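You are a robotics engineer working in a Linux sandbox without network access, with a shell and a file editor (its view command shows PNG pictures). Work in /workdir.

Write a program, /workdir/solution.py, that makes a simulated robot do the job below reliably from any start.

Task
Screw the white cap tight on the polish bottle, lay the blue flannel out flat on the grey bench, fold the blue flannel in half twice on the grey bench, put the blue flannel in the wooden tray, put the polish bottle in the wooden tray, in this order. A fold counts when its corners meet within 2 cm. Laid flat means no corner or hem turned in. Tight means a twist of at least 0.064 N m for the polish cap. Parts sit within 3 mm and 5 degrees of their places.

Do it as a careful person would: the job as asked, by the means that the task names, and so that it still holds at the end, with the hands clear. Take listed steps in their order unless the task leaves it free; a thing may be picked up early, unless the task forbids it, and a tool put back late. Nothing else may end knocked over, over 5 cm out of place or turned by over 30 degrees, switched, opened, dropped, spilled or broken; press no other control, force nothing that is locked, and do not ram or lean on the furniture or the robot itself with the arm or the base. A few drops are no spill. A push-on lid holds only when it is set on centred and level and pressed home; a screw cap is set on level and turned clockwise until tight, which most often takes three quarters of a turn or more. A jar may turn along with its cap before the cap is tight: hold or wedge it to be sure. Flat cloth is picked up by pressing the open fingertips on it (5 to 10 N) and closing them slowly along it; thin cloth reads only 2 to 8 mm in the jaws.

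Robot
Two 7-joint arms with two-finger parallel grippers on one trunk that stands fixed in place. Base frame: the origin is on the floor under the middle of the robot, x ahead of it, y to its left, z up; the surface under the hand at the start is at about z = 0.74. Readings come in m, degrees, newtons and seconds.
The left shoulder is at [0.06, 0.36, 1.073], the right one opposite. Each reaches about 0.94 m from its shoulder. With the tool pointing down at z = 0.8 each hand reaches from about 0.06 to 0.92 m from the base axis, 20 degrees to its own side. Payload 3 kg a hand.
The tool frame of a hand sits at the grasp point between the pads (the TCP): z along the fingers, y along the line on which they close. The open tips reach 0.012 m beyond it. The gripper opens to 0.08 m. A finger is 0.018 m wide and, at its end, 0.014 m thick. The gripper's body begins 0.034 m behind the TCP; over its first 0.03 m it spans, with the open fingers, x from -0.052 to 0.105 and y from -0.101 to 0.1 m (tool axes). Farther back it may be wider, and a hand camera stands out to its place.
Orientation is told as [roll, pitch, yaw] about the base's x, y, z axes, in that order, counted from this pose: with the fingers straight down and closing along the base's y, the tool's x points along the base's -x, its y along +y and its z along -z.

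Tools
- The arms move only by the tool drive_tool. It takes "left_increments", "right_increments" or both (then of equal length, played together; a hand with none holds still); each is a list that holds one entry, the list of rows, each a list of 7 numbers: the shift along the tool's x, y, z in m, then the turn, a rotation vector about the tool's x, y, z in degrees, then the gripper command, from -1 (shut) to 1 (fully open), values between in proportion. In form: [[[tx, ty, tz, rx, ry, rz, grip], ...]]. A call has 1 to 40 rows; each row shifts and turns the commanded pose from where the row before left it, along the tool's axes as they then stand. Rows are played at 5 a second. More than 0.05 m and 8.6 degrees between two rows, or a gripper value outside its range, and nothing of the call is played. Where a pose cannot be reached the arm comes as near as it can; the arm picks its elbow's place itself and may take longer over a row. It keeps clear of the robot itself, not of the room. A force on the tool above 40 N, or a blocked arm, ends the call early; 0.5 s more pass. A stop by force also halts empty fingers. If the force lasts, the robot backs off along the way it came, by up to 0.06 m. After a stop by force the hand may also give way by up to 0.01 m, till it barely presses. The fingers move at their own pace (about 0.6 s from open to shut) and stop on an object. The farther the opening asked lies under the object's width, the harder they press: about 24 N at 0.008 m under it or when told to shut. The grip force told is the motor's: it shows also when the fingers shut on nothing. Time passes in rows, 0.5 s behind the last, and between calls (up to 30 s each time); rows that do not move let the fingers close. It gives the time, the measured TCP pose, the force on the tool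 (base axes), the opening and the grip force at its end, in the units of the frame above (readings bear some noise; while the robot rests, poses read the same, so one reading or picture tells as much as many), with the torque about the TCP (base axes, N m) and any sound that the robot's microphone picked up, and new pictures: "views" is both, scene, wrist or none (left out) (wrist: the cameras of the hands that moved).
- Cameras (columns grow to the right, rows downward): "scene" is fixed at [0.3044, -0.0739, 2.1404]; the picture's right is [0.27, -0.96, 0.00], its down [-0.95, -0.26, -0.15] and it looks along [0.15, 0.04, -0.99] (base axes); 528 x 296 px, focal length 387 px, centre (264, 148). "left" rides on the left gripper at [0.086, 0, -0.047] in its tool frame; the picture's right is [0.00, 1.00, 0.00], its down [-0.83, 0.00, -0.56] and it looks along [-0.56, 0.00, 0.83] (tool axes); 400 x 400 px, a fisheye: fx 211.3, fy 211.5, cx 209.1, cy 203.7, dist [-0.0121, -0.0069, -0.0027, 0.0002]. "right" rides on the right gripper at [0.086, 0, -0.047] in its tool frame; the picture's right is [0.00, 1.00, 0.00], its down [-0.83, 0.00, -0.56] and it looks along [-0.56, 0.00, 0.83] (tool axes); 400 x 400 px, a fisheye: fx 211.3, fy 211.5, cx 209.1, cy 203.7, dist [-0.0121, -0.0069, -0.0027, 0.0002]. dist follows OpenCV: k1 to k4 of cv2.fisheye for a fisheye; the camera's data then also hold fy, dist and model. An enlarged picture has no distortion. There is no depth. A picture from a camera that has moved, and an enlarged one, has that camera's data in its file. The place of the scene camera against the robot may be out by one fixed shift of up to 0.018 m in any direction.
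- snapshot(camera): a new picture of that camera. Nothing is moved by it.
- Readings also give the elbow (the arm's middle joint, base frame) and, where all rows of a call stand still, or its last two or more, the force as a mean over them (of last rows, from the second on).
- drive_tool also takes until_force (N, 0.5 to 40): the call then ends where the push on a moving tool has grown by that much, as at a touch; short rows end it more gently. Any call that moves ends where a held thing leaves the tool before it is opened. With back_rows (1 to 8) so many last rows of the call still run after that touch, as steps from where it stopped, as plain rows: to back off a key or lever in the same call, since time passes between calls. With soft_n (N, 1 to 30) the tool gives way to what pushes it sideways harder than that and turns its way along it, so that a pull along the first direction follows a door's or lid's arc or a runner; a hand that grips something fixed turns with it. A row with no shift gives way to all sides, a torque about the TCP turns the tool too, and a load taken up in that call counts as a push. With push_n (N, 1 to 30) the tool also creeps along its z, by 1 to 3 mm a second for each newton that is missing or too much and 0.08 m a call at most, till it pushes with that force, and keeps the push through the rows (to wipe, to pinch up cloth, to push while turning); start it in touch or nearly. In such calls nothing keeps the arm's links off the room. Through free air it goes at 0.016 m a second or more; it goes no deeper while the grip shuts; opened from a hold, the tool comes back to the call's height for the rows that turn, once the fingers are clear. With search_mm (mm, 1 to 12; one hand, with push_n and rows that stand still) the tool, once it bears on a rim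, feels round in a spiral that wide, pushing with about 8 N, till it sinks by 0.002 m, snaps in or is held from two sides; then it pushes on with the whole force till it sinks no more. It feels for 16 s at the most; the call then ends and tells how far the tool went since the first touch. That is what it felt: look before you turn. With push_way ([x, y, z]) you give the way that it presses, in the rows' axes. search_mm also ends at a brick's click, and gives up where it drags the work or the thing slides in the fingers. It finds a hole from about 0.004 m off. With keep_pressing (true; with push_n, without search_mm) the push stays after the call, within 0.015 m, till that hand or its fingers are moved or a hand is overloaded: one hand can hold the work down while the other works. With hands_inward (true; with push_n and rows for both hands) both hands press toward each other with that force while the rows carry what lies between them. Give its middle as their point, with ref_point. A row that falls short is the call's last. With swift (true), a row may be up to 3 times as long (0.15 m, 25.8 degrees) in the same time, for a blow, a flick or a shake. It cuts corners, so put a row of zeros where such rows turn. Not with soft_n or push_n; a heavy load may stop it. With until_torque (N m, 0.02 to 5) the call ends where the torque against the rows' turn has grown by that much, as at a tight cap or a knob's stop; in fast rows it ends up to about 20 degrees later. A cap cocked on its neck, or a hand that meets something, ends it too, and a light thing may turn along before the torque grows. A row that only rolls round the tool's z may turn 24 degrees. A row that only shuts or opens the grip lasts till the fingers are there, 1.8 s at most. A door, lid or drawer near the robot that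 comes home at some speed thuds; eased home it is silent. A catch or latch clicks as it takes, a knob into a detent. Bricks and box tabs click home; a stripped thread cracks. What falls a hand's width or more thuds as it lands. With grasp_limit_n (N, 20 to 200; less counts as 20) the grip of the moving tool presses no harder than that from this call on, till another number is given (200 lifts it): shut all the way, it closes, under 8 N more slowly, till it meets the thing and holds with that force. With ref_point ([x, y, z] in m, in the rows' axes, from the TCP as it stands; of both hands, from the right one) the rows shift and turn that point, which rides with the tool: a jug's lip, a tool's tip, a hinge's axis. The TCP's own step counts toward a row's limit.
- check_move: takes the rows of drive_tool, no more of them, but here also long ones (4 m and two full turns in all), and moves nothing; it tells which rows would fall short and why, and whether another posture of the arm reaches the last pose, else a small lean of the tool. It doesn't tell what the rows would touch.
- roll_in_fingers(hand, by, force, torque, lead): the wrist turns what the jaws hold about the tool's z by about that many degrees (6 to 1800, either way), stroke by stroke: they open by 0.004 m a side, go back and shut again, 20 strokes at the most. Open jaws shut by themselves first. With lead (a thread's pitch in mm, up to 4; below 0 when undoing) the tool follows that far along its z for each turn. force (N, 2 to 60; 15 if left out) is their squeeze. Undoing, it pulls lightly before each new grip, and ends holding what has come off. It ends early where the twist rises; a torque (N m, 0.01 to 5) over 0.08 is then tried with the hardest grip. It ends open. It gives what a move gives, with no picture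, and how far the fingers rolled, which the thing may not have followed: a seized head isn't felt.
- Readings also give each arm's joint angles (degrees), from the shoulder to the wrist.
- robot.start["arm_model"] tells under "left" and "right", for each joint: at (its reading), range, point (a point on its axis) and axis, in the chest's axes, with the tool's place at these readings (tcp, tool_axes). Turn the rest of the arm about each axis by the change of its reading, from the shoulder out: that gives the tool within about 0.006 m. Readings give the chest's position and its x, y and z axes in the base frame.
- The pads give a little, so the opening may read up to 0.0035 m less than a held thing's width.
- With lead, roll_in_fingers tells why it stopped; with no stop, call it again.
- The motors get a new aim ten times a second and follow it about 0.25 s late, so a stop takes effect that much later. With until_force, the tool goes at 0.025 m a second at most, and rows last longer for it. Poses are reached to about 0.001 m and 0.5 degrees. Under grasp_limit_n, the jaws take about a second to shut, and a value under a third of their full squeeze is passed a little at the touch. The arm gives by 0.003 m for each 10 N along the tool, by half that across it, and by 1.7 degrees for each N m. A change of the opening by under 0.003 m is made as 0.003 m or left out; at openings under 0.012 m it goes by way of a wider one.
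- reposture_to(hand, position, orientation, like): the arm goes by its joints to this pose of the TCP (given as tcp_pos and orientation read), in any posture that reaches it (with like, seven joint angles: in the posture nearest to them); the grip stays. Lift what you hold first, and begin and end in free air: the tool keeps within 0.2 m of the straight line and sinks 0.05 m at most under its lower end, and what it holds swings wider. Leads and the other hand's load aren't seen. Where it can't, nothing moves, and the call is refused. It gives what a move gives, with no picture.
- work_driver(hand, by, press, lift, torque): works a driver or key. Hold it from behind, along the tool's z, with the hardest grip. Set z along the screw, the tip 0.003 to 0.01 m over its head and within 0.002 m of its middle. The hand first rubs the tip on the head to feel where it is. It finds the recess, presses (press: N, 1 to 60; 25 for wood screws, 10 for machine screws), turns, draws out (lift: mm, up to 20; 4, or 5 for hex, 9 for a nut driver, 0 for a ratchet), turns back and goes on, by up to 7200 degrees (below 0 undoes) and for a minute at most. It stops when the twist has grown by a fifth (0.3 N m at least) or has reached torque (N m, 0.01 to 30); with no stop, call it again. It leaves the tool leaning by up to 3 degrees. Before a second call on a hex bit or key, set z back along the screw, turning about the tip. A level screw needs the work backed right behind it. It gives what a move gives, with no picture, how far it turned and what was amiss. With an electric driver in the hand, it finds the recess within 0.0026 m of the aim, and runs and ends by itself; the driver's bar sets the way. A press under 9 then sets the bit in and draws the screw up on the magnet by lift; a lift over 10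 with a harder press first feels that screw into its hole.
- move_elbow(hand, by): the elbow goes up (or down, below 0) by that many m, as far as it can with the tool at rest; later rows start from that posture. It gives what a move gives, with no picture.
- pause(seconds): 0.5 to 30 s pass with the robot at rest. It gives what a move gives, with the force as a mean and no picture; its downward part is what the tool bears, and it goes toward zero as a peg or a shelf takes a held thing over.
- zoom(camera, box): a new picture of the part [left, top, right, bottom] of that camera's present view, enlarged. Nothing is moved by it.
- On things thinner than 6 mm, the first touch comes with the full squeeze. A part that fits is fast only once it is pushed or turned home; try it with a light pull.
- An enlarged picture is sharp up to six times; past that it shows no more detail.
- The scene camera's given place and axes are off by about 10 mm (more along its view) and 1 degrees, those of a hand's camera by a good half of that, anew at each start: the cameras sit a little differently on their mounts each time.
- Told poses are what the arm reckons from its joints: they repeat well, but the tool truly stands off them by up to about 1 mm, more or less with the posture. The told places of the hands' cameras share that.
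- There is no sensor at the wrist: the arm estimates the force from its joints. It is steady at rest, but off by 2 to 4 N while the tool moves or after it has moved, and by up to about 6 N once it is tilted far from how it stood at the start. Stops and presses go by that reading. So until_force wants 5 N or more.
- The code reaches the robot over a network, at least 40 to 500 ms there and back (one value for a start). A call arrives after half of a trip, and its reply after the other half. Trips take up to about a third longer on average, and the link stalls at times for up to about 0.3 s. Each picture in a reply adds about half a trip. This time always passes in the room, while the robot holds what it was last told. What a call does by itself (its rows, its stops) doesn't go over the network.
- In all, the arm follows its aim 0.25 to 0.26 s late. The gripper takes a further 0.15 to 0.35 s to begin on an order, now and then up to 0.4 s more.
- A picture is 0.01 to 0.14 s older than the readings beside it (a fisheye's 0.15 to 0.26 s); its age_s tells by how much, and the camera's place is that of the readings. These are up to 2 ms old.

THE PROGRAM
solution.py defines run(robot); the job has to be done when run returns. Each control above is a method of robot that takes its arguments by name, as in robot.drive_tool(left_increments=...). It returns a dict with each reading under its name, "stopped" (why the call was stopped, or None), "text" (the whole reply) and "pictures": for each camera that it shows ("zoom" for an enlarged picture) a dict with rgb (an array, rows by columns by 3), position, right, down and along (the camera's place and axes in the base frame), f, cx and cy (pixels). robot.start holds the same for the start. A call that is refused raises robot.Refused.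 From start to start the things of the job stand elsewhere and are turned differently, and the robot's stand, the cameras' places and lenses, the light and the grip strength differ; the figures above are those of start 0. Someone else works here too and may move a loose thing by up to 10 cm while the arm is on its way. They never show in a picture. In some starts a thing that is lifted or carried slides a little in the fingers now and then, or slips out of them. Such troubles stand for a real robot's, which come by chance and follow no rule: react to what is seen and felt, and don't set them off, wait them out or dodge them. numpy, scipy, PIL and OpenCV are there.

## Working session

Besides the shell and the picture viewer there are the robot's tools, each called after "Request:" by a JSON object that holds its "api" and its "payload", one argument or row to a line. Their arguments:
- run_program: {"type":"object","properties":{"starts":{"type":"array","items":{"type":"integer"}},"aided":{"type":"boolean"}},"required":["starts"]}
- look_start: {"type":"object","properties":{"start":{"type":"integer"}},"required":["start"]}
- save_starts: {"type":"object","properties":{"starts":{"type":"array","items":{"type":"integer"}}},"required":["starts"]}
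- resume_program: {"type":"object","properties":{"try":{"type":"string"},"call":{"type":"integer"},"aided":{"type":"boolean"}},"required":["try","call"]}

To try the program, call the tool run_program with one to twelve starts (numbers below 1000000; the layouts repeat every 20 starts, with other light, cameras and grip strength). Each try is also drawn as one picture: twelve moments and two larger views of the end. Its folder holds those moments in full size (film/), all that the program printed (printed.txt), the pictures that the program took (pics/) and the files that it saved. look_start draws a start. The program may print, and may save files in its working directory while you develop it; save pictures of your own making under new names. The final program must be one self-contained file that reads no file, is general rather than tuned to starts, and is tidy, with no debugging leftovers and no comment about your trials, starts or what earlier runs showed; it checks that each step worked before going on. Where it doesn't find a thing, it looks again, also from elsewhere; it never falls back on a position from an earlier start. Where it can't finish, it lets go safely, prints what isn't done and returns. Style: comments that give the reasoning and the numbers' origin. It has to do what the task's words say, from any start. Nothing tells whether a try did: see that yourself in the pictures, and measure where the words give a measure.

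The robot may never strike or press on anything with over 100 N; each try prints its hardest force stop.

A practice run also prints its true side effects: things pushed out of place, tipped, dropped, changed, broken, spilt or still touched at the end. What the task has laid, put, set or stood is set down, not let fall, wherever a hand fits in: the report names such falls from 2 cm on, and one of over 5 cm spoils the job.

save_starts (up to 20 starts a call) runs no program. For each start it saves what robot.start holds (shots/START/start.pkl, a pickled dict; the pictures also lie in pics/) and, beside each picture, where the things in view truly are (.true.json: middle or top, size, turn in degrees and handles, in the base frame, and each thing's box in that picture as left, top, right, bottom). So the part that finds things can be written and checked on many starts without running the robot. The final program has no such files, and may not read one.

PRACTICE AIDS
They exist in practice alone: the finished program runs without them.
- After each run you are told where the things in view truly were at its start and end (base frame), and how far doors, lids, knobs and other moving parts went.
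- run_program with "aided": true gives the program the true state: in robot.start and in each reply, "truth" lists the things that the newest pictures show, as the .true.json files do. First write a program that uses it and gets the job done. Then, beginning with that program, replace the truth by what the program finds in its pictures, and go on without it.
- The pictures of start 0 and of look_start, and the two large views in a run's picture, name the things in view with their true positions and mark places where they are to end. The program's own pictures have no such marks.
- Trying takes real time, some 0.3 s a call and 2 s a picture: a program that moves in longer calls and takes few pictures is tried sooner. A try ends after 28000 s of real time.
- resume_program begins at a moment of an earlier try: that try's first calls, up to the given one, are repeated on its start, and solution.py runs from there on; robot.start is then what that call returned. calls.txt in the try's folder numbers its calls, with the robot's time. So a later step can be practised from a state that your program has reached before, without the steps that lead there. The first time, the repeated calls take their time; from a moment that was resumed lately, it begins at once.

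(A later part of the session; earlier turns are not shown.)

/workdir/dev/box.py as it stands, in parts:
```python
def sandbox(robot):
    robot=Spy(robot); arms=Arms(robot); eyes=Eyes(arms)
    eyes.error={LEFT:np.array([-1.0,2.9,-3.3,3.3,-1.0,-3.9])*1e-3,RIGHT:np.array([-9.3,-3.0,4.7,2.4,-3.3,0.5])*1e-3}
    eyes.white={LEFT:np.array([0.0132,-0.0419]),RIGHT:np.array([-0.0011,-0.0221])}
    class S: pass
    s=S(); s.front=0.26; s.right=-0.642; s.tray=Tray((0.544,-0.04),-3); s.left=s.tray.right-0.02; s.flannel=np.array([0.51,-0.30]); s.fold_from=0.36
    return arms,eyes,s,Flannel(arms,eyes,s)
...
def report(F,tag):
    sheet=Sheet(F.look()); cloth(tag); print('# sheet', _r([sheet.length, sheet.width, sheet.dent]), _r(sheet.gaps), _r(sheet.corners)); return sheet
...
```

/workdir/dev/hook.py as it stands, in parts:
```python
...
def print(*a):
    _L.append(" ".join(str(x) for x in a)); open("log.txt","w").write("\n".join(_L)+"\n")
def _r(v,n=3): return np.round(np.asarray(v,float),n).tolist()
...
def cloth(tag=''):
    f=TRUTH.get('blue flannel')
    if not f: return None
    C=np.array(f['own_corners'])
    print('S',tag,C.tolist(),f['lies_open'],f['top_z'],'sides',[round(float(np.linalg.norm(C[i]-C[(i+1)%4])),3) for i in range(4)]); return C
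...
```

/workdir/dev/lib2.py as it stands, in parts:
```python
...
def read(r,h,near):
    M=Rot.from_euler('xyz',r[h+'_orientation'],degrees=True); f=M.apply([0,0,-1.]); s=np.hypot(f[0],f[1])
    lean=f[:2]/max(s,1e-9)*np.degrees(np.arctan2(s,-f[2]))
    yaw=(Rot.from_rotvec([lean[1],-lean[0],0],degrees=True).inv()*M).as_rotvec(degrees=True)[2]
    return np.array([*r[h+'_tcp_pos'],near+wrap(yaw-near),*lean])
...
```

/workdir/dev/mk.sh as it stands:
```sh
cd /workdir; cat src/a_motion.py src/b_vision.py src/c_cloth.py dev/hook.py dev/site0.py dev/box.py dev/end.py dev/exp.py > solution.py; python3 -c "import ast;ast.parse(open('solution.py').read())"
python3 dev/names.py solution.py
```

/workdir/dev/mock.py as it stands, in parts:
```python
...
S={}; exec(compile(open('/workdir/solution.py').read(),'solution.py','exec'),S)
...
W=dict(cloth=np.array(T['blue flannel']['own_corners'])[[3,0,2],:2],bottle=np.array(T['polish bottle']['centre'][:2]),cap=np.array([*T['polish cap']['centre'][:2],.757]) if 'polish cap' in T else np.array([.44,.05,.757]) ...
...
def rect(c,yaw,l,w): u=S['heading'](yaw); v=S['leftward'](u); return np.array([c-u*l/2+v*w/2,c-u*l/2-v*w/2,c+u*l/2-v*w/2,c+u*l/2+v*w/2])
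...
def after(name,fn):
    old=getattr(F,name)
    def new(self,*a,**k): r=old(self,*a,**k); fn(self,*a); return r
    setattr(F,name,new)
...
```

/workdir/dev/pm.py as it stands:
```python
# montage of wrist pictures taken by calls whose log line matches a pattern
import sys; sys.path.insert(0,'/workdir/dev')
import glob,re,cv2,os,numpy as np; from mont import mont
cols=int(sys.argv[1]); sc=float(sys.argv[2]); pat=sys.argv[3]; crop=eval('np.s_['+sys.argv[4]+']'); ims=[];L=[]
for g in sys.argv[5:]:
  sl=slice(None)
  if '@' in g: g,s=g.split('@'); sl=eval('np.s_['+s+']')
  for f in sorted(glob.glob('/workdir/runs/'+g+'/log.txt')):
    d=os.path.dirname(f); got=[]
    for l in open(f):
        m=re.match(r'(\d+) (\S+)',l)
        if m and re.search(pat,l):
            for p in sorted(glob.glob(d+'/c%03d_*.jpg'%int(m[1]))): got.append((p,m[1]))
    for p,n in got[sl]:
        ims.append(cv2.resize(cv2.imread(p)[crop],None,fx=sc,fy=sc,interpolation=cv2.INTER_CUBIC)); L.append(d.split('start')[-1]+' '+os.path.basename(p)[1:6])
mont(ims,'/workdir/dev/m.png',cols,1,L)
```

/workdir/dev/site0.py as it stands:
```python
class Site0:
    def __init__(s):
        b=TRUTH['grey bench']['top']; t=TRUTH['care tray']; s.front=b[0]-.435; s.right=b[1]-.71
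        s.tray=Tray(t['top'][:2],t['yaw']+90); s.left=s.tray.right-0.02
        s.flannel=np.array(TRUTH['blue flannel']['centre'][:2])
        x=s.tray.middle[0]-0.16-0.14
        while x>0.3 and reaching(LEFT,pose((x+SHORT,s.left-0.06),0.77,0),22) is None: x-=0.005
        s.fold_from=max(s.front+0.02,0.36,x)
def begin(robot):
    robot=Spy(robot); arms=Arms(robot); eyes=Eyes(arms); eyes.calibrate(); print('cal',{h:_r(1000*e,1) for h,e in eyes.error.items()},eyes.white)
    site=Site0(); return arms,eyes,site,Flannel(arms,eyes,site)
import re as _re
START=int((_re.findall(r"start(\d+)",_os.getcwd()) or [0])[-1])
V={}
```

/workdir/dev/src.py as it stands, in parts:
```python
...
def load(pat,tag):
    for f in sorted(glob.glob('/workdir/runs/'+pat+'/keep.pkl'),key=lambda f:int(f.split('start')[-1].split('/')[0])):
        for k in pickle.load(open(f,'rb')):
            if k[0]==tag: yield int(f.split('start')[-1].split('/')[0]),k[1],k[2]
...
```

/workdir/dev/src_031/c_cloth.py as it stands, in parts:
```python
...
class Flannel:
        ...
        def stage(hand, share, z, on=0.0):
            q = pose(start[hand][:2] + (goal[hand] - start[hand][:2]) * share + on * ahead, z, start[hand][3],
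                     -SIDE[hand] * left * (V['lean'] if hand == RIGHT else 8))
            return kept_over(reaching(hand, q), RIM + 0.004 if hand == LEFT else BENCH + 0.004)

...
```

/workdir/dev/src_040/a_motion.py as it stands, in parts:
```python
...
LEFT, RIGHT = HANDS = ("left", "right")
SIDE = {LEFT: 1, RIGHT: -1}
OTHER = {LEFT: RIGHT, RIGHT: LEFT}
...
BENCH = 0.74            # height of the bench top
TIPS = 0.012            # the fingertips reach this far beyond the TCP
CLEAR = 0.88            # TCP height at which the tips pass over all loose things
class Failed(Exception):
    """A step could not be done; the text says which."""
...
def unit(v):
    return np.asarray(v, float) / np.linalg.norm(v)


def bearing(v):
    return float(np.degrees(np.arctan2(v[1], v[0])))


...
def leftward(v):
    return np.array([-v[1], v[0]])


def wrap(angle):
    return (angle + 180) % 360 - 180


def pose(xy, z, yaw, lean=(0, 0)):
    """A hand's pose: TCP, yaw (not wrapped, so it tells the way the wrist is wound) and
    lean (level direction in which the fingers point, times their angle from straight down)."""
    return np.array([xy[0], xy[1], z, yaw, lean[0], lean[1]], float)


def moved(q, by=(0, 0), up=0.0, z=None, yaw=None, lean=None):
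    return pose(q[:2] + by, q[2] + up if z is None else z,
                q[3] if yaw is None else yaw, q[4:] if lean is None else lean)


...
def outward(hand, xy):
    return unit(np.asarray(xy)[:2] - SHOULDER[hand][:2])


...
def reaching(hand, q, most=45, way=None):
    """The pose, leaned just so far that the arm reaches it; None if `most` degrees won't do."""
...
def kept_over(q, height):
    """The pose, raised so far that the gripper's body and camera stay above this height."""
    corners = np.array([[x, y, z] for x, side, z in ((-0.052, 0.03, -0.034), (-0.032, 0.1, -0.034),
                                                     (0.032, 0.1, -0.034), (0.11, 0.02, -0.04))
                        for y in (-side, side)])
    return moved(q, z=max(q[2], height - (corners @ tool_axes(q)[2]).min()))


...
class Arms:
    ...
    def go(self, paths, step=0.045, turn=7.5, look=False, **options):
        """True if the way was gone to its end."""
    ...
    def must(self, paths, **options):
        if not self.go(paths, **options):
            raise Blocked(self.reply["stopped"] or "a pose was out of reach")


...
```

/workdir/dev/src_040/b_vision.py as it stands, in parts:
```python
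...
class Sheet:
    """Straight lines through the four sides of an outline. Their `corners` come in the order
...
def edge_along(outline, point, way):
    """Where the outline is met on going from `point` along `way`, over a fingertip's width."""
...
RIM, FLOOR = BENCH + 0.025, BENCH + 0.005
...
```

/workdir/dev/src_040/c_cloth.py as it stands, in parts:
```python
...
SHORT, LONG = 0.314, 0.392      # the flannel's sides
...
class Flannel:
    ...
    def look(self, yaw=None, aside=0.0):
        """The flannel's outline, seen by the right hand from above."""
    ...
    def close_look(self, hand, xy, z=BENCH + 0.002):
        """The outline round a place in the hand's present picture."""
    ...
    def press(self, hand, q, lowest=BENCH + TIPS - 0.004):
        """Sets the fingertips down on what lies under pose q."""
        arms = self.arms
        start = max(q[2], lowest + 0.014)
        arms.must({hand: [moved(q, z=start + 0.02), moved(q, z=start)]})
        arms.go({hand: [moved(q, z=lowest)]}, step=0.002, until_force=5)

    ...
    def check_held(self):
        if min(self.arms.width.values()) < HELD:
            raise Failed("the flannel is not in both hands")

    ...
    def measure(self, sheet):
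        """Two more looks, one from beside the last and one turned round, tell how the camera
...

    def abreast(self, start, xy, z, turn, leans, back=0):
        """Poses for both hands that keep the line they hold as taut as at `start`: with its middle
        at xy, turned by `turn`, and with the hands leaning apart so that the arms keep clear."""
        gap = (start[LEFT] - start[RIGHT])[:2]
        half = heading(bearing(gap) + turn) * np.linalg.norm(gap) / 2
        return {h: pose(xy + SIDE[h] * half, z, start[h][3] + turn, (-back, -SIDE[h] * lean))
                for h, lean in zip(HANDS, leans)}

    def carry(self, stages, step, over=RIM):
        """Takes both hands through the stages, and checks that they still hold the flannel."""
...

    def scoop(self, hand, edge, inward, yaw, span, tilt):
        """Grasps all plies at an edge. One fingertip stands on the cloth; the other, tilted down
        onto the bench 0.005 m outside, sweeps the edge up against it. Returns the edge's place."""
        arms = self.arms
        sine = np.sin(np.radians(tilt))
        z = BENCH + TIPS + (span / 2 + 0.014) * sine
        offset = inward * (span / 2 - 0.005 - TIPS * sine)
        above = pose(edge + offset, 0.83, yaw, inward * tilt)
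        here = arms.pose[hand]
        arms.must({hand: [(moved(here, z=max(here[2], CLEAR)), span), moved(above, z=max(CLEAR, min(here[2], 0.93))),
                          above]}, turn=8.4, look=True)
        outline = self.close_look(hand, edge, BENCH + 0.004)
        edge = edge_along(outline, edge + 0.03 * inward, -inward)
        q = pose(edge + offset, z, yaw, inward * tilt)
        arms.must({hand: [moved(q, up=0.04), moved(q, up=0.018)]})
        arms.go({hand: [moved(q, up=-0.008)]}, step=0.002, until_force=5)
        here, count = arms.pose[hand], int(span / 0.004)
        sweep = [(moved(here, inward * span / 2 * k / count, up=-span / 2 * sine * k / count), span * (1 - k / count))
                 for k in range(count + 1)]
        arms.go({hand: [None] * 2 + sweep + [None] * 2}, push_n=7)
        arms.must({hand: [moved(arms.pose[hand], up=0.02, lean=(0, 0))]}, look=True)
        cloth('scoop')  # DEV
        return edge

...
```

```bash
cd /workdir; sed -n 274,310p src/c_cloth.py; python3 dev/st.py '04[5-9]*' '.' '.' | cut -c1-150 | grep -v carry | head -70; python3 dev/st.py '05*' '.' '.' | cut -c1-150
```

```text
            for h in HANDS:
                paths[h].append(pose(middle + share * (hang - middle) + SIDE[h] * across * apart / 2, z,
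                                     start[h][3] + share * (yaw[h] - start[h][3]),
                                     -SIDE[h] * unit(across + [0, 1.5]) * (lean if share or h == LEFT else 28)))
        arms.must(paths, step=0.035)
        arms.go({RIGHT: [moved(arms.pose[RIGHT], (0, arms.pose[LEFT][1] - 0.37 - arms.pose[RIGHT][1]))]},
                step=0.004, until_force=6)
        self.check_held()
        apart = arms.pose[LEFT][1] - arms.pose[RIGHT][1] - 0.004
        depth = LONG if apart < 0.295 else SHORT
        print('apart', apart, arms.width)  # DEV
        y = {LEFT: site.left - 0.035, RIGHT: site.left - 0.035 - apart}
        end = site.front + 0.02 + depth - 0.035
        while reaching(LEFT, pose((end + 0.015, y[LEFT]), 0.755, 0), 17) is None:
            end -= 0.005
        x = hang[0]
        way = [(x, BENCH + depth - 0.03), (x, BENCH + depth - 0.14), (x + 0.08, BENCH + depth - 0.21),
               (end - 0.04, 0.788), (end, 0.777)]
        # close to the trunk the fingers point back, or the elbows would have to fold too far
        paths = {h: [pose((x, y[h]), z, yaw[h], (-np.clip((0.35 - x) * 220, 0, 22), 0)) for x, z in way]
                 for h in HANDS}
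        lean = reaching(LEFT, pose((end + 0.015, y[LEFT]), 0.755, 0), 17)[4:]
        paths[LEFT][-2:] = [moved(q, lean=lean) for q in paths[LEFT][-2:]]
        arms.must(paths, step=0.03)
        for hand in HANDS:
            self.unpinch(hand, heading(-135 * SIDE[hand]), holds[hand].span)
        self.middle, self.radius = np.array([end - depth / 2 + 0.03, (y[LEFT] + y[RIGHT]) / 2]), 0.27

    def rub(self, hand, start, end):
        """Drags the top ply from one place to another under the shut fingertips."""
        arms = self.arms
        yaw = fitting_yaw(hand, start, bearing(outward(hand, start)), 0)
        leans = [reaching(hand, pose(xy, BENCH + TIPS, yaw), 25) for xy in (start, end)]
        if any(lean is None for lean in leans):
            raise Failed("a corner of the flannel is out of reach")
        q = pose(start, 0.768, yaw, max((r[4:] for r in leans), key=np.linalg.norm))
        arms.must({hand: [(moved(arms.pose[hand], z=max(arms.pose[hand][2], CLEAR)), 0.0), moved(q, z=CLEAR)]})
== 048_start290
  # variant {'aside': 0.02, 'short': 0.0, 'zrel': 0.775, 'pitch': 0} 0.052 0.016
  # swept [0.351, -0.387] [0.361, -0.203] {'left': 0.0064, 'right': 0.0023}
 swept   0.45 top23 z1,2,1,1 0-3 (-9,-8) 1-2 (-11,-9)
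  FAILED stopped in row 5 (left hand): the held thing left the tool; the commanded pose is now the measured one
== 047_start290
  # TEST [0, 3] 45 0.06 14 0.03 0 0 w 55.4 0.0 drawn [0.0, 0.0] z [2.0, 1.0]
  #   back [[1.0, 0.0, 0.0], [0.0, 0.0, 0.0]]
  # TEST [1, 2] 45 0.06 14 0.03 0 0 w 2.9 2.9 drawn [54.0, 54.0] z [34.0, 1.0]
  #   back [[-38.0, 39.0, 0.0], [-8.0, 9.0, 0.0]]
== 049_start290
  # variant {'aside': 0.02, 'short': 0.0, 'zrel': 0.775, 'pitch': 0} 0.044 0.008
  # swept [0.35, -0.387] [0.362, -0.203] {'left': 0.002, 'right': 0.0023}
 swept   0.47 top19 z1,2,2,1 0-3 (5,-8) 1-2 (-15,-11)
  # target [0.656, -0.405] [0.662, -0.22]
  # target [0.659, -0.404] [0.661, -0.22]
 opened  0.31 top41 z13,2,1,1 0-3 (168,-130) 1-2 (-15,-11) w80.0 w80.0
 lifted  0.31 top41 z13,2,1,1 0-3 (168,-130) 1-2 (-15,-11) w80.0 w80.0
 wiped   0.31 top43 z1,2,1,1 0-3 (236,-127) 1-2 (-15,-11) w0.0
 fold2   0.31 top43 z8,2,1,1 0-3 (235,-128) 1-2 (-15,-11) w0.0
  # sheet [0.21, 0.192, 0.037] [0.056, 0.007, 0.005, 0.006] [[0.422, -0.212], [0.481, -0.392], [0.659, -0.406], [0.664, -0.202]]
== 046_start290
  # TEST [0, 3] 45 0.06 7 0.03 0 0 w 4.1 3.8 drawn [58.0, 57.0] z [56.0, 35.0]
  #   back [[29.0, 20.0, 2.0], [23.0, 15.0, 0.0]]
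  # TEST [1, 2] 45 0.06 7 0.03 0 0 w 2.6 2.6 drawn [57.0, 55.0] z [33.0, 1.0]
  #   back [[-53.0, 52.0, 0.0], [-16.0, 3.0, 0.0]]
== 045_start290
  # TEST [0, 3] 0 0.06 14 0.018 0 0 w 55.4 0.0 drawn [2.0, 2.0] z [2.0, 1.0]
  #   back [[0.0, 0.0, 0.0], [0.0, 0.0, 0.0]]
  # TEST [1, 2] 0 0.06 14 0.018 0 0 w 3.8 3.8 drawn [54.0, 50.0] z [42.0, 21.0]
  #   back [[-45.0, 3.0, 1.0], [-71.0, -5.0, 0.0]]
== 051_start290
  # variant {'aside': 0.024, 'short': 0.0, 'zrel': 0.775, 'pitch': 0} (0.046, -0.005, 3, 1)
  # swept [0.351, -0.386] [0.362, -0.201] {'left': 0.0354, 'right': 0.0342}
 swept   0.49 top17 z1,2,1,1 0-3 (-3,-6) 1-2 (-10,-9)
 carry   0.29 top128 z112,2,1,98 (-1,-13) (146,-26) (156,-18) at (508,-380) MAX 192 w2.3 w3.2
  # target [0.661, -0.405] [0.668, -0.218]
 carry   0.25 top99 z84,2,1,70 (0,-13) (68,-20) (78,-12) at (586,-386) MAX 113 w2.3 w3.2
  # target [0.663, -0.405] [0.67, -0.219]
 carry   0.23 top47 z31,2,1,17 (-1,-13) (32,-20) (42,-11) at (621,-387) MAX 52 w2.3 w3.2
 opened  0.23 top33 z21,1,1,11 (-5,-17) (53,-21) (63,-12) at (600,-386) MAX 71 w79.5 w80.0
 lifted  0.23 top33 z21,1,1,11 (-5,-17) (53,-21) (63,-12) at (600,-386) MAX 71 w79.5 w80.0
 wiped   0.24 top28 z7,2,1,4 (0,-19) (60,-12) (67,-1) at (677,-384) MAX 69 w3.5
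 wiped   0.2 top42 z8,7,1,5 (-1,-19) (117,-180) (129,-170) at (684,-232) MAX 214 w3.5
 fold2   0.09 top378 z361,84,81,358 0-3 (0,-19) 1-2 (8,7) w3.5
  # sheet [0.175, 0.41, 0.016] [0.007, 0.025, 0.028, 0.007] [[0.465, 0.124], [0.563, -0.334], [0.703, -0.239], [0.665, 0.114]]
== 053_start290
  # variant {'aside': 0.024, 'short': 0.0, 'zrel': 0.775, 'pitch': 0} (0.06, 0.012, 0, 0)
  3 fold_end:1192 t184+2.1(3) l[0.402, -0.226, 0.782][0, 0, -94] w60.0 F (row 3: the arm would meet the other arm; short by 0.018 m and 0.0 degrees)
  FAILED a pose was out of reach
== 052_start290
  # variant {'aside': 0.024, 'short': 0.0, 'zrel': 0.775, 'pitch': 0} (0.05, -0.005, 1.5, 0)
  3 fold_end:1192 t186+3.5(3) l[0.372, -0.221, 0.808][1, 0, -94] w49.9 F (row 2: the arm would meet the other arm; short by 0.019 m and 0.0 degrees)
  FAILED a pose was out of reach
== 050_start290
  # 0.4 -0.28 0.135 [0, 14, 5]
  # 0.4 -0.28 0.15 [0, 5, 5]
  # 0.47 -0.28 0.135 [0, 5, 0]
  # 0.47 -0.28 0.15 [0, 0, 5]
  # 0.4 -0.1 0.135 [0, 0, 5]
  # 0.4 -0.1 0.15 [0, 0, 5]
  # 0.36 0.07 0.135 [0, 0, 0]
  # 0.36 0.07 0.15 [0, 0, 0]
  # 0.6 -0.15 0.135 [0, 0, 0]
  # 0.6 -0.15 0.15 [0, 0, 0]
  # 0.62 0.05 0.135 [0, 0, 0]
  # 0.62 0.05 0.15 [0, 0, 0]
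```

```bash
cd /workdir; python3 dev/pm.py 7 0.55 'fold_end|carry' ':,:' '051*@2:'; python3 - <<'E'
import json
t=json.load(open('/workdir/shots/0/pics/000_scene.true.json'))
t=t if isinstance(t,list) else t['things']
for x in t:
    if 'flannel' in x['name'] or 'cap' in x['name']: print(x)
E
```

```text
{'name': 'polish cap', 'centre': [0.394, -0.019, 0.748], 'size': [0.025, 0.025, 0.017], 'yaw': 93.0, 'tilt': 0, 'foot_top_z': [0.74, 0.757], 'box': [246, 183, 253, 190]}
{'name': 'blue flannel', 'centre': [0.525, -0.335, 0.76], 'corners': [[0.472, -0.205, 0.742], [0.429, -0.388, 0.741], [0.657, -0.385, 0.745], [0.618, -0.24, 0.743]], 'top_z': 0.801, 'own_corners': [[0.427, -0.298, 0.741], [0.526, -0.342, 0.741], [0.657, -0.385, 0.745], [0.472, -0.205, 0.742]], 'lies_open': 0.3, 'box': [305, 138, 365, 204]}
```

View /workdir/dev/m.png

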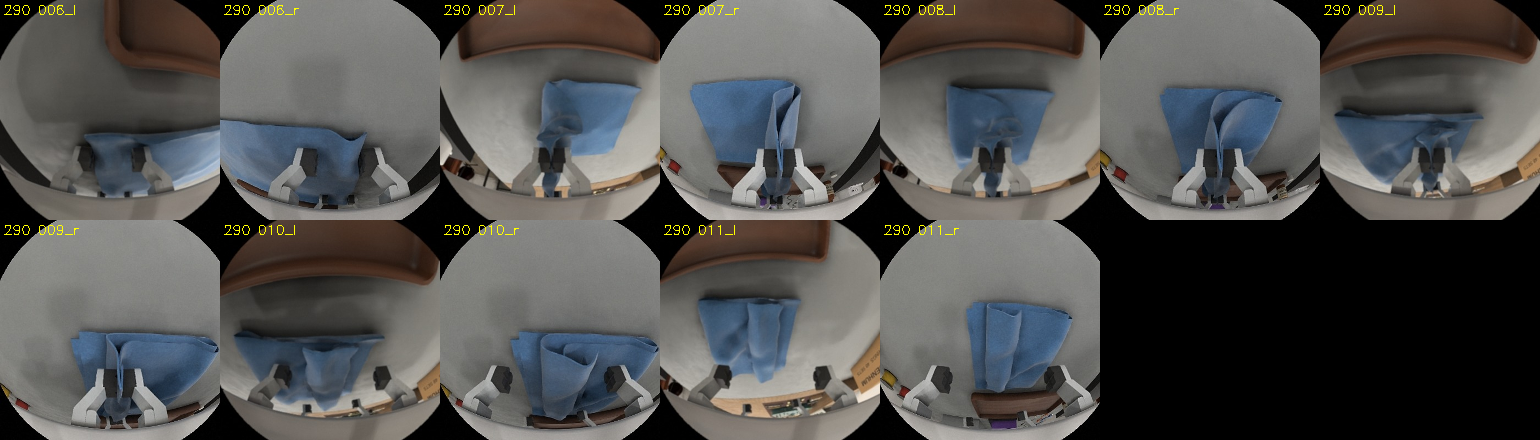

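```bash
cd /workdir; cp -r src dev/src_053; python3 - <<'E'
s=open('src/c_cloth.py').read()
a=s.index("    def abreast(self"); b=s.index("    def scoop(self")
new='''    def carry(self, stages, step):
        """Takes both hands through the stages, and checks that they still hold the flannel."""
        paths = {h: [reaching(h, stage[h]) for stage in stages] for h in HANDS}
        if any(q is None for path in paths.values() for q in path):
            raise Failed("the fold is out of reach")
        self.arms.must({h: [kept_over(q, 0.004 + (RIM if h == LEFT else BENCH)) for q in path]
                        for h, path in paths.items()}, step=step, turn=6, look=True)
        cloth('carry')  # DEV
        self.check_held()

    def gather(self, grasp, span):
        """Sets both hands' fingertips down, and shuts them slowly while they press on the cloth."""
        arms = self.arms
        arms.must({h: [(moved(grasp[h], up=0.04), span), moved(grasp[h], up=0.013)] for h in HANDS})
        for hand in HANDS:
            arms.go({hand: [moved(grasp[hand], up=-0.004)]}, step=0.002, until_force=5)
        for _ in range(3):
            before = min(arms.opening.values())
            shutting = [(None, width) for width in np.linspace(before, 0, 2 + int(before / 0.005))]
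            if arms.go({h: [None] + shutting + [None] * 2 for h in HANDS}, push_n=7):
                break
        cloth('swept')  # DEV

    def fold_once(self, sheet):
        """Pinches up the middle line at both hems, lifts it till the halves hang together, and
        draws them onto the bench over its front edge, which combs both plies taut."""
        arms, site = self.arms, self.site
        near_left, near_right, far_right, far_left = sheet.corners
        ends = {LEFT: near_left + unit(far_left - near_left) * LONG / 2,
                RIGHT: near_right + unit(far_right - near_right) * LONG / 2}
        left = unit(ends[LEFT] - ends[RIGHT])
        grasp = {h: pose(ends[h] - SIDE[h] * left * 0.016, BENCH + TIPS, bearing(left) - 180 * (h == LEFT))
                 for h in HANDS}
        grasp[LEFT] = reaching(LEFT, grasp[LEFT], 21, -left)
        if grasp[LEFT] is None:
            raise Failed("the flannel lies out of the left hand's reach")
        arms.must({h: [(moved(grasp[h], z=0.95), 0.052), moved(grasp[h], z=0.80)] for h in HANDS}, turn=8.4)
        self.gather(grasp, 0.052)
        start = dict(arms.pose)
        apart = np.linalg.norm((start[LEFT] - start[RIGHT])[:2])
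        y = {LEFT: site.left - 0.03, RIGHT: site.left - 0.03 - apart}
        top, hang, end = BENCH + LONG / 2 + 0.03, max(site.front - 0.025, 0.24), site.front + LONG / 2 + 0.01
        self.carry([{h: moved(start[h], z=z) for h in HANDS} for z in (0.77, top)], 0.025)
        self.carry([{h: pose((x, y[h]), z, -90 * SIDE[h]) for h in HANDS} for x, z in [
            (start[LEFT][0], top), ((start[LEFT][0] + hang) / 2, top), (hang, top), (hang, V['zhang']),
            (site.front + 0.02, V['zedge']), (site.front + 0.08, V['zdrag']), (end, V['zdrag'])]], 0.02)
        arms.must({h: [(None, 0.03)] * 3 + [moved(arms.pose[h], z=CLEAR)] for h in HANDS})
        self.middle, self.radius = np.array([end - LONG / 4, y[LEFT] - apart / 2]), 0.21

    def slide(self, sheet, middle, turn):
        """Slides and turns the folded flannel under the open fingertips: the plies grip each
        other better than the bench, so they move as one."""
        arms, site = self.arms, self.site
        yaw = bearing(outward(RIGHT, sheet.middle)) + 45 - turn / 2
        q = pose(sheet.middle, 0.77, yaw)
        arms.must({RIGHT: [(moved(arms.pose[RIGHT], z=max(arms.pose[RIGHT][2], CLEAR)), 0.08), moved(q, z=CLEAR)]}, turn=8.4)
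        self.press(RIGHT, q)
        here = arms.pose[RIGHT]
        # it turns where its corners stay clear of the tray and on the bench
        radius = np.hypot(sheet.length, sheet.width) / 2
        free = np.array([max(here[0], site.front + radius), min(here[1], site.left - radius)])
        path = [pose(free, here[2], yaw), pose(free, here[2], yaw + turn)] if abs(turn) > 20 else []
        arms.go({RIGHT: [None] + path + [pose(middle, here[2], yaw + turn)]}, step=0.01, turn=5, push_n=4)
        arms.must({RIGHT: [moved(arms.pose[RIGHT], z=CLEAR)]})
        self.middle = middle

    def square_corner(self, hand, guess, a, b):
        """Where two edges meet in the hand's picture; a and b point inward along them."""
        outline = self.close_look(hand, guess, BENCH + 0.003)
        near = outline[np.linalg.norm(outline - guess, axis=1) < 0.09]
        if len(near) == 0:
            raise Failed("a corner of the flannel is not to be seen")
        inside = near[(near @ (a + b)).argmin()] + 0.03 * (a + b)
        return edge_along(outline, inside, -a) + edge_along(outline, inside, -b) - inside

    def fold_again(self, sheet, spine):
        """Sweeps up the near end of both plies and lays it on the far end. `spine` is the hand
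        on the side of the first fold; it leans aside, as the hands are only 0.14 m apart."""
        arms, site, ahead, left = self.arms, self.site, sheet.ahead, sheet.left
        corners, targets = dict(zip(HANDS, sheet.corners[:2])), dict(zip(HANDS, sheet.corners[:1:-1]))
        span, over = V['span'], V['over']
        inset = {h: V['sinset'] if h == spine else V['inset'] for h in HANDS}
        lean = {h: V['slean'] if h == spine else V['clean'] for h in HANDS}

        def at(hand, xy, z, pitch=0):
            return pose(xy, z, bearing(left) - 180 * (hand == LEFT), -SIDE[hand] * lean[hand] * left + pitch * ahead)

        def over_corner(hand, z):
            return at(hand, corners[hand] + (over + span / 2) * ahead - SIDE[hand] * inset[hand] * left, z, V['tilt'])

        for hand in (RIGHT, LEFT):
            here, above = arms.pose[hand], over_corner(hand, 0.84)
            arms.must({hand: [(moved(here, z=max(here[2], CLEAR)), span), moved(above, 0.05 * SIDE[hand] * left, z=0.9),
                              above]}, turn=8.4, look=True)
            corners[hand] = self.square_corner(hand, corners[hand], ahead, -SIDE[hand] * left)
        self.gather({h: over_corner(h, BENCH + TIPS) for h in HANDS}, span)
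        print('# swept', _r(corners[RIGHT]), _r(corners[LEFT]), arms.width)  # DEV
        start, held = dict(arms.pose), span + over
        apart = (start[LEFT] - start[RIGHT])[:2] @ left
        # The far end is drawn nearer till the left hand can reach it.
        drawn = 0.0
        while drawn < 0.12 and reaching(LEFT, at(LEFT, targets[LEFT] - (drawn + span / 2 + 0.01) * ahead, 0.77), 12) is None:
            drawn += 0.005
        radius = SHORT / 2 - held

        def height(angle):
            return max(V['zrel'], BENCH + TIPS + 0.9 * radius * np.sin(angle))

        self.carry([{h: at(h, start[h][:2] + (radius * (1 - np.cos(a)) - back) * ahead, height(a)) for h in HANDS}
                    for back, a in zip([0] + [drawn] * 4, np.radians([0, 0, 30, 60, 90]))], 0.02)
        targets = {h: targets[h] - (drawn + span / 2) * ahead for h in HANDS}
        free = OTHER[spine]
        for angles in ([70, 45], [25, 0]):
            targets = {h: self.square_corner(h, targets[h], -ahead, -SIDE[h] * left) for h in HANDS}
            left = unit(targets[LEFT] - targets[RIGHT])
            ahead = -leftward(left)
            print('# target', _r(targets[RIGHT]), _r(targets[LEFT]))  # DEV
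            end = {free: targets[free] - SIDE[free] * (inset[free] + V['inward']) * left}
            end[spine] = end[free] + SIDE[spine] * apart * left
            self.carry([{h: at(h, end[h] - (held + V['short'] + radius * (1 - np.cos(a))) * ahead, height(a),
                               -V['pitch'] * np.cos(a)) for h in HANDS} for a in np.radians(angles)], 0.015)
        here = dict(arms.pose)
        arms.must({h: [(None, 0.08)] * 4 for h in HANDS}, look=True)
        cloth('opened')  # DEV
        if V['wipe']:
            arms.must({h: [moved(here[h], -0.01 * ahead, z=V['wipe']), moved(here[h], (0.04 + held + 0.015) * ahead, z=V['wipe'])]
                       for h in HANDS}, step=0.008, look=True)
            cloth('wiped')  # DEV
        arms.must({h: [moved(arms.pose[h], z=CLEAR)] for h in HANDS})
        self.middle, self.radius = (targets[LEFT] + targets[RIGHT]) / 2 - SHORT / 4 * ahead, 0.15

'''
open('src/c_cloth.py','w').write(s[:a]+new+s[b:])
E
cat > dev/end.py <<'E'
V.update(zhang=0.82,zedge=0.78,zdrag=0.765,span=0.044,over=-0.005,tilt=3,inset=0.024,sinset=0.022,slean=14,clean=0,zrel=0.775,inward=0.003,short=0.005,pitch=0,wipe=0.761,zt=0.812)
def RUN():
    return int(_re.findall(r"(\d+)_start",_os.getcwd())[-1]) if '_start' in _os.getcwd() else int(_os.environ.get('N',48))
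def first(F,sheet):
    site=F.site
    F.measure(sheet); c=sheet.corners
    skew=unit(c[0]+c[3]-c[1]-c[2])@unit(c[2]+c[3]-c[0]-c[1]); print('# skew',skew)
    F.fold_once(sheet); sheet=report(F,'fold1')
    sense=-1 if V.get('flip',1)*skew>0 else 1
    F.slide(sheet,np.array([max(site.front+0.015,0.345)+SHORT/2,site.left-0.01-LONG/4]),wrap(90*sense-bearing(sheet.ahead)))
    return RIGHT if sense<0 else LEFT
E
cat > dev/exp.py <<'E'
def run(robot):
    arms,eyes,site,F=sandbox(robot); n=RUN()
    try:
        F.middle,F.radius=np.array([0.49,-0.36]),0.27
        spine=first(F,Sheet(F.look())); sheet=report(F,'turned'); print('# spine',spine)
        F.fold_again(sheet,spine); report(F,'fold2')
    except Failed as e: print('FAILED',e)
E
sh dev/mk.sh; cat dev/mock.py | head -90; grep -n "" runs/033_start290/calls.txt | sed -n 55,66p | cut -c1-160
```

```text
# kinematic stand-in for smoke tests: python3 dev/mock.py START
import sys,os,pickle,numpy as np,cv2
sys.path.insert(0,'/workdir/dev'); from lay import truth
from scipy.spatial.transform import Rotation as Rot
START=int(sys.argv[1]); d=f'/tmp/mock/start{START}'; os.makedirs(d,exist_ok=True); os.chdir(d)
S={}; exec(compile(open('/workdir/solution.py').read(),'solution.py','exec'),S)
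T=truth(START%20); st=pickle.load(open(f'/workdir/shots/{START%20}/start.pkl','rb'))
W=dict(cloth=np.array(T['blue flannel']['own_corners'])[[3,0,2],:2],bottle=np.array(T['polish bottle']['centre'][:2]),cap=np.array([*T['polish cap']['centre'][:2],.757]) if 'polish cap' in T else np.array([.44,.05,.757]),capped=False,turned=0)
tray=S['Tray'](T['care tray']['top'][:2],T['care tray']['yaw']+90); front=T['grey bench']['top'][0]-.435
def rect(c,yaw,l,w): u=S['heading'](yaw); v=S['leftward'](u); return np.array([c-u*l/2+v*w/2,c-u*l/2-v*w/2,c+u*l/2-v*w/2,c+u*l/2+v*w/2])
def render(p,n):
    px=np.stack(np.meshgrid(np.arange(n),np.arange(n)),-1); q=(px-[p['cx'],p['cy']])/p['f']
    if p.get('model'): r=np.linalg.norm(q,axis=-1,keepdims=True)+1e-9; v=np.dstack([q/r*np.sin(r),np.cos(r)])
    else: v=np.dstack([q,np.ones((n,n))])
    v=v@np.array([p['right'],p['down'],p['along']]); at=lambda z:p['position'][:2]+v[...,:2]*((z-p['position'][2])/np.minimum(v[...,2:],-1e-3))
    im=np.full((n,n,3),120,'u1'); im[at(.74)[...,0]<front]=(50,40,35); im[tray.outside(at(.765))<0]=(85,55,42)
    xy=at(.742); C=W['cloth']; sd=np.array([(xy-a)@S['leftward'](b-a) for a,b in zip(C,np.roll(C,-1,0))]); im[((sd>0).all(0)|(sd<0).all(0))&(xy[...,0]>front)]=(50,85,130)
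    im[np.linalg.norm(at(W['cap'][2])-W['cap'][:2],axis=-1)<.0125]=215
    for z in np.arange(.74,.826,.004): im[np.linalg.norm(at(z)-W['bottle'],axis=-1)<.021]=(95,45,12)
    im[np.linalg.norm(at(.845)-W['bottle'],axis=-1)<.011]=(95,45,12)
    im[np.linalg.norm(at(.848 if W['capped'] else .8455)-W['bottle'],axis=-1)<(.0125 if W['capped'] else .0082)]=215
    return im
class Robot:
    class Refused(Exception): pass
    def __init__(s):
        s.t=0; s.p={h:np.array(st[h+'_tcp_pos']) for h in S['HANDS']}; s.R={h:np.diag([-1.,1,-1]) for h in s.p}; s.w={h:.08 for h in s.p}; s.yaw={h:0. for h in s.p}; s.held={h:None for h in s.p}
        s.start=dict(st,**s.reply([])); s.start['pictures']=st['pictures']
    def cam(s,h):
        R=s.R[h]; return dict(position=s.p[h]+R@[.086,0,-.047],right=R@[0,1,0],down=R@[-.829,0,-.559],along=R@[-.559,0,.829],f=211.,fy=211.,cx=205.,cy=203.,dist=[0,0,0,0],model='fisheye')
    def reply(s,views,stopped=None,text=''):
        r=dict(time_s=s.t,stopped=stopped,text=text,pictures={})
        for h in s.p:
            r[h+'_tcp_pos']=s.p[h].copy(); r[h+'_orientation']=Rot.from_matrix(s.R[h]@np.diag([-1.,1,-1])).as_euler('xyz',degrees=True); r[h+'_width']=max(s.w[h],{'cap':.024,'bottle':.041,None:.003}[s.held[h]])
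            r[h+'_grasp_force']=0; r[h+'_contact_force']=[0,0,0]; r[h+'_ft_torque']=[0,0,0]
            j=S['SIDE'][h]*(s.yaw[h]-S['bearing'](S['outward'](h,s.p[h]))); r[h+'_joint angles']=[0]*6+[j]
            if not -209<j<119: print('JOINT7',h,round(j),sys._getframe(5).f_code.co_name)
            if h in views: c=s.cam(h); r['pictures'][h]=dict(c,rgb=render(c,400))
        C=W['cloth'] if len(W['cloth'])==4 else W['cloth'][[0,1,2,2]]
        r['truth']=[v for k,v in T.items() if k!='blue flannel']+[dict(T['blue flannel'],own_corners=np.c_[C,[.741]*4].tolist())]
        return r
    def drive_tool(s,views=None,**k):
        hs=[h for h in s.p if h+'_increments' in k]; stop=None
        for h in hs:
            rows=k[h+'_increments'][0]; assert 0<len(rows)<=40; s.t+=.2*len(rows)/len(hs)+.5
            for r in rows:
                r=np.array(r); assert np.linalg.norm(r[:3])<=.05 and abs(r[6])<=1+1e-9 and (np.linalg.norm(r[3:6])<=8.6 or (np.linalg.norm(np.r_[r[:3]*100,r[3:5]])<1e-3 and abs(r[5])<=24)),r
                s.p[h]=s.p[h]+s.R[h]@r[:3]; s.R[h]=s.R[h]@Rot.from_rotvec(r[3:6],degrees=True).as_matrix(); s.yaw[h]-=r[5]; s.w[h]=(r[6]+1)*.04
                onb=np.linalg.norm(s.p[h][:2]-W['bottle'])<.008; floor=.752
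                if s.w[h]<.02 and not s.held[h]:
                    if onb and s.p[h][2]<.83: s.held[h]='bottle'
                    elif np.linalg.norm(s.p[h]-W['cap'])<.012: s.held[h]='cap'
                if s.w[h]>{'cap':.026,'bottle':.043,None:0}[s.held[h]]: s.held[h]=None
                if s.held[h]=='bottle': W['bottle']=s.p[h][:2].copy(); floor=.815+.005*(tray.outside(W['bottle'])<0)
                if s.held[h]=='cap' and not W['capped']:
                    W['cap']=s.p[h]+[0,0,.002]
                    if onb and s.p[h][2]<.852: W['capped']=True
                if W['capped']: W['cap']=np.append(W['bottle'],.848)
                if onb and s.held[h]=='cap': floor=.8505 if W['turned']<200 else .8475; W['turned']+=r[5]
                elif onb and s.w[h]<.01 and not s.held[h]: floor=.861
                if s.p[h][2]<floor and (k.get('until_force') or k.get('push_n')):
                    s.p[h][2]=floor
                    if k.get('until_force'): stop='the push grew'; break
        return s.reply(hs if views else [],stop)
    def check_move(s,**k): return dict(text='ok')
    def snapshot(s,camera): return s.reply([camera]) if camera!='scene' else dict(s.reply([]),pictures=st['pictures'])
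    def pause(s,seconds): return s.reply([])
    def zoom(s,camera,box):
        c=s.cam(camera); q=(np.array([box[0]+box[2],box[1]+box[3]])/2-[c['cx'],c['cy']])/211; r=np.linalg.norm(q)+1e-9
        a=np.append(q/r*np.sin(r),np.cos(r))@np.array([c['right'],c['down'],c['along']]); rt=S['unit'](np.cross(c['down'],a))
        z=dict(position=c['position'],along=a,right=rt,down=np.cross(a,rt),cx=250.,cy=250.,f=250/np.tan((box[2]-box[0])/2/211)); return dict(s.reply([]),pictures={'zoom':dict(z,rgb=render(z,500))})
F=S['Flannel']; R=Robot()
def after(name,fn):
    old=getattr(F,name)
    def new(self,*a,**k): r=old(self,*a,**k); fn(self,*a); return r
    setattr(F,name,new)
after('bring_near',lambda f,c:W.update(cloth=W['cloth']+R.p['right'][:2]-c.tip))
after('hang_and_lay',lambda f,a,b:W.update(cloth=rect((R.p['left']+R.p['right'])[:2]/2-[.196,0],0,.389,.311)))
after('draw_on',lambda f,s,by:W.update(cloth=W['cloth']+[by,0]))
after('fold_once',lambda f,*a:W.update(cloth=rect(f.middle,86,.196,.311)))
after('fold_again',lambda f,*a:W.update(cloth=rect(f.middle,0,.157,.196)))
after('slide',lambda f,s,m,t:W.update(cloth=rect(m,t,.157,.196)))
after('into_tray',lambda f,*a:W.update(cloth=rect(f.middle,S['bearing'](tray.along),.157,.196)))
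if os.environ.get('BOX'): W['cloth']=rect(np.array([0.51,-0.30]),0,.314,.196)
S['run'](R); print(START,'t=%.0f'%R.t)
if os.path.exists('log.txt'): print(*[l[:150] for l in open('log.txt').read().split('\n') if l.startswith(tuple(sys.argv[2:]) or ('FAILED','Not'))],sep='\n')
55:55 112.7 s drive_tool
56:56 114.1 s drive_tool
57:57 115.5 s drive_tool
58:58 117.0 s drive_tool
59:59 117.3 s zoom
60:60 123.0 s drive_tool
61:61 123.3 s zoom
62:62 128.7 s drive_tool
63:63 131.0 s drive_tool
64:64 133.2 s drive_tool
65:65 142.3 s drive_tool
66:66 152.2 s drive_tool
```

```bash
cd /workdir; python3 - <<'E'
s=open('dev/end.py').read()
s=s.replace("F.measure(sheet); c=sheet.corners","c=sheet.corners").replace("sense=-1 if V.get('flip',1)*skew>0 else 1","sense=-1 if V.get('flip',1)*skew<0 else 1")
open('dev/end.py','w').write(s)
s=open('dev/mock.py').read()
s=s.replace("rect(f.middle,86,.196,.311)","rect(f.middle,0,.196,.311)").replace("after('slide',lambda f,s,m,t:W.update(cloth=rect(m,t,.157,.196)))","after('slide',lambda f,s,m,t:W.update(cloth=rect(m,t+S['bearing'](s.ahead),s.length,s.width)))")
s=s.replace("W['cloth']=rect(np.array([0.51,-0.30]),0,.314,.196)","W['cloth']=rect(np.array([0.51,-0.30]),0,.314,.196) if os.environ['BOX']=='1' else np.array([[.304,-.189],[.288,-.503],[.679,-.527],[.693,-.222]])")
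open('dev/mock.py','w').write(s)
E
sh dev/mk.sh; BOX=2 N=54 python3 dev/mock.py 290 FAILED '#'
```

```text
290 t=95
# skew -0.025470457025940158
# sheet [0.193, 0.306, 0.001] [0.001, 0.001, 0.001, 0.001] [[0.276, -0.19], [0.276, -0.496], [0.468, -0.496], [0.469, -0.19]]
# sheet [0.302, 0.189, 0.001] [0.001, 0.001, 0.001, 0.001] [[0.361, -0.203], [0.361, -0.391], [0.663, -0.393], [0.663, -0.202]]
# spine right
# swept [0.354, -0.381] [0.352, -0.2] {'left': 0.003, 'right': 0.003}
# target [0.654, -0.38] [0.659, -0.199]
# target [0.655, -0.382] [0.659, -0.2]
# sheet [0.154, 0.193, 0.001] [0.0, 0.001, 0.001, 0.001] [[0.506, -0.182], [0.506, -0.375], [0.66, -0.376], [0.661, -0.182]]
```

Request:
{"api": "resume_program", "payload": {
  "try": "033_start290",
  "call": 61,
  "aided": true
}}

```text
start 290: the program ran to its end; ended at 233 s after 36 calls; force stops 1, the hardest at 40 N; side effects: none; picture: runs/054_start290/film.png
truly, at the start (base frame, m): polish bottle middle [0.317, 0.033, 0.792], turned -2.0 degrees; polish cap middle [0.322, -0.068, 0.748], turned -65.0 degrees; blue flannel middle [0.526, -0.468, 0.763], its own corners [[0.434, -0.427, 0.75], [0.52, -0.465, 0.741], [0.678, -0.508, 0.741], [0.493, -0.341, 0.741]], 29% lying open; grey bench top [0.695, 0.068, 0.74], turned -90.0 degrees; care tray top [0.544, -0.04, 0.745], turned -93.0 degrees; white power plug middle [0.413, 0.131, 0.745], turned -168.0 degrees; black power plug middle [0.463, 0.138, 0.745], turned -170.0 degrees; orange patch plug middle [0.363, 0.172, 0.746], turned -160.0 degrees; wooden tray middle [0.544, -0.04, 0.752], turned -93.0 degrees; white power lead middle [0.413, 0.24, 0.742]; blue patch plug middle [0.313, 0.255, 0.746], turned -162.0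 degrees; orange patch lead middle [0.363, 0.275, 0.743]; black power lead middle [0.463, 0.29, 0.742]
truly, at the end (base frame, m): polish bottle middle [0.317, 0.033, 0.792], turned -2.0 degrees; polish cap middle [0.322, -0.068, 0.748], turned -65.0 degrees; blue flannel middle [0.603, -0.27, 0.744], its own corners [[0.692, -0.191, 0.743], [0.699, -0.196, 0.752], [0.691, -0.194, 0.755], [0.687, -0.194, 0.741]], 26% lying open; grey bench top [0.695, 0.068, 0.74], turned -90.0 degrees; care tray top [0.544, -0.04, 0.745], turned -93.0 degrees; black power lead middle [0.463, 0.29, 0.742]; blue patch lead middle [0.313, 0.435, 0.743]; orange patch plug middle [0.363, 0.172, 0.746], turned -160.0 degrees; pedalboard middle [0.606, 0.435, 0.78], turned -90.0 degrees; wooden tray middle [0.544, -0.04, 0.752], turned -93.0 degrees
```

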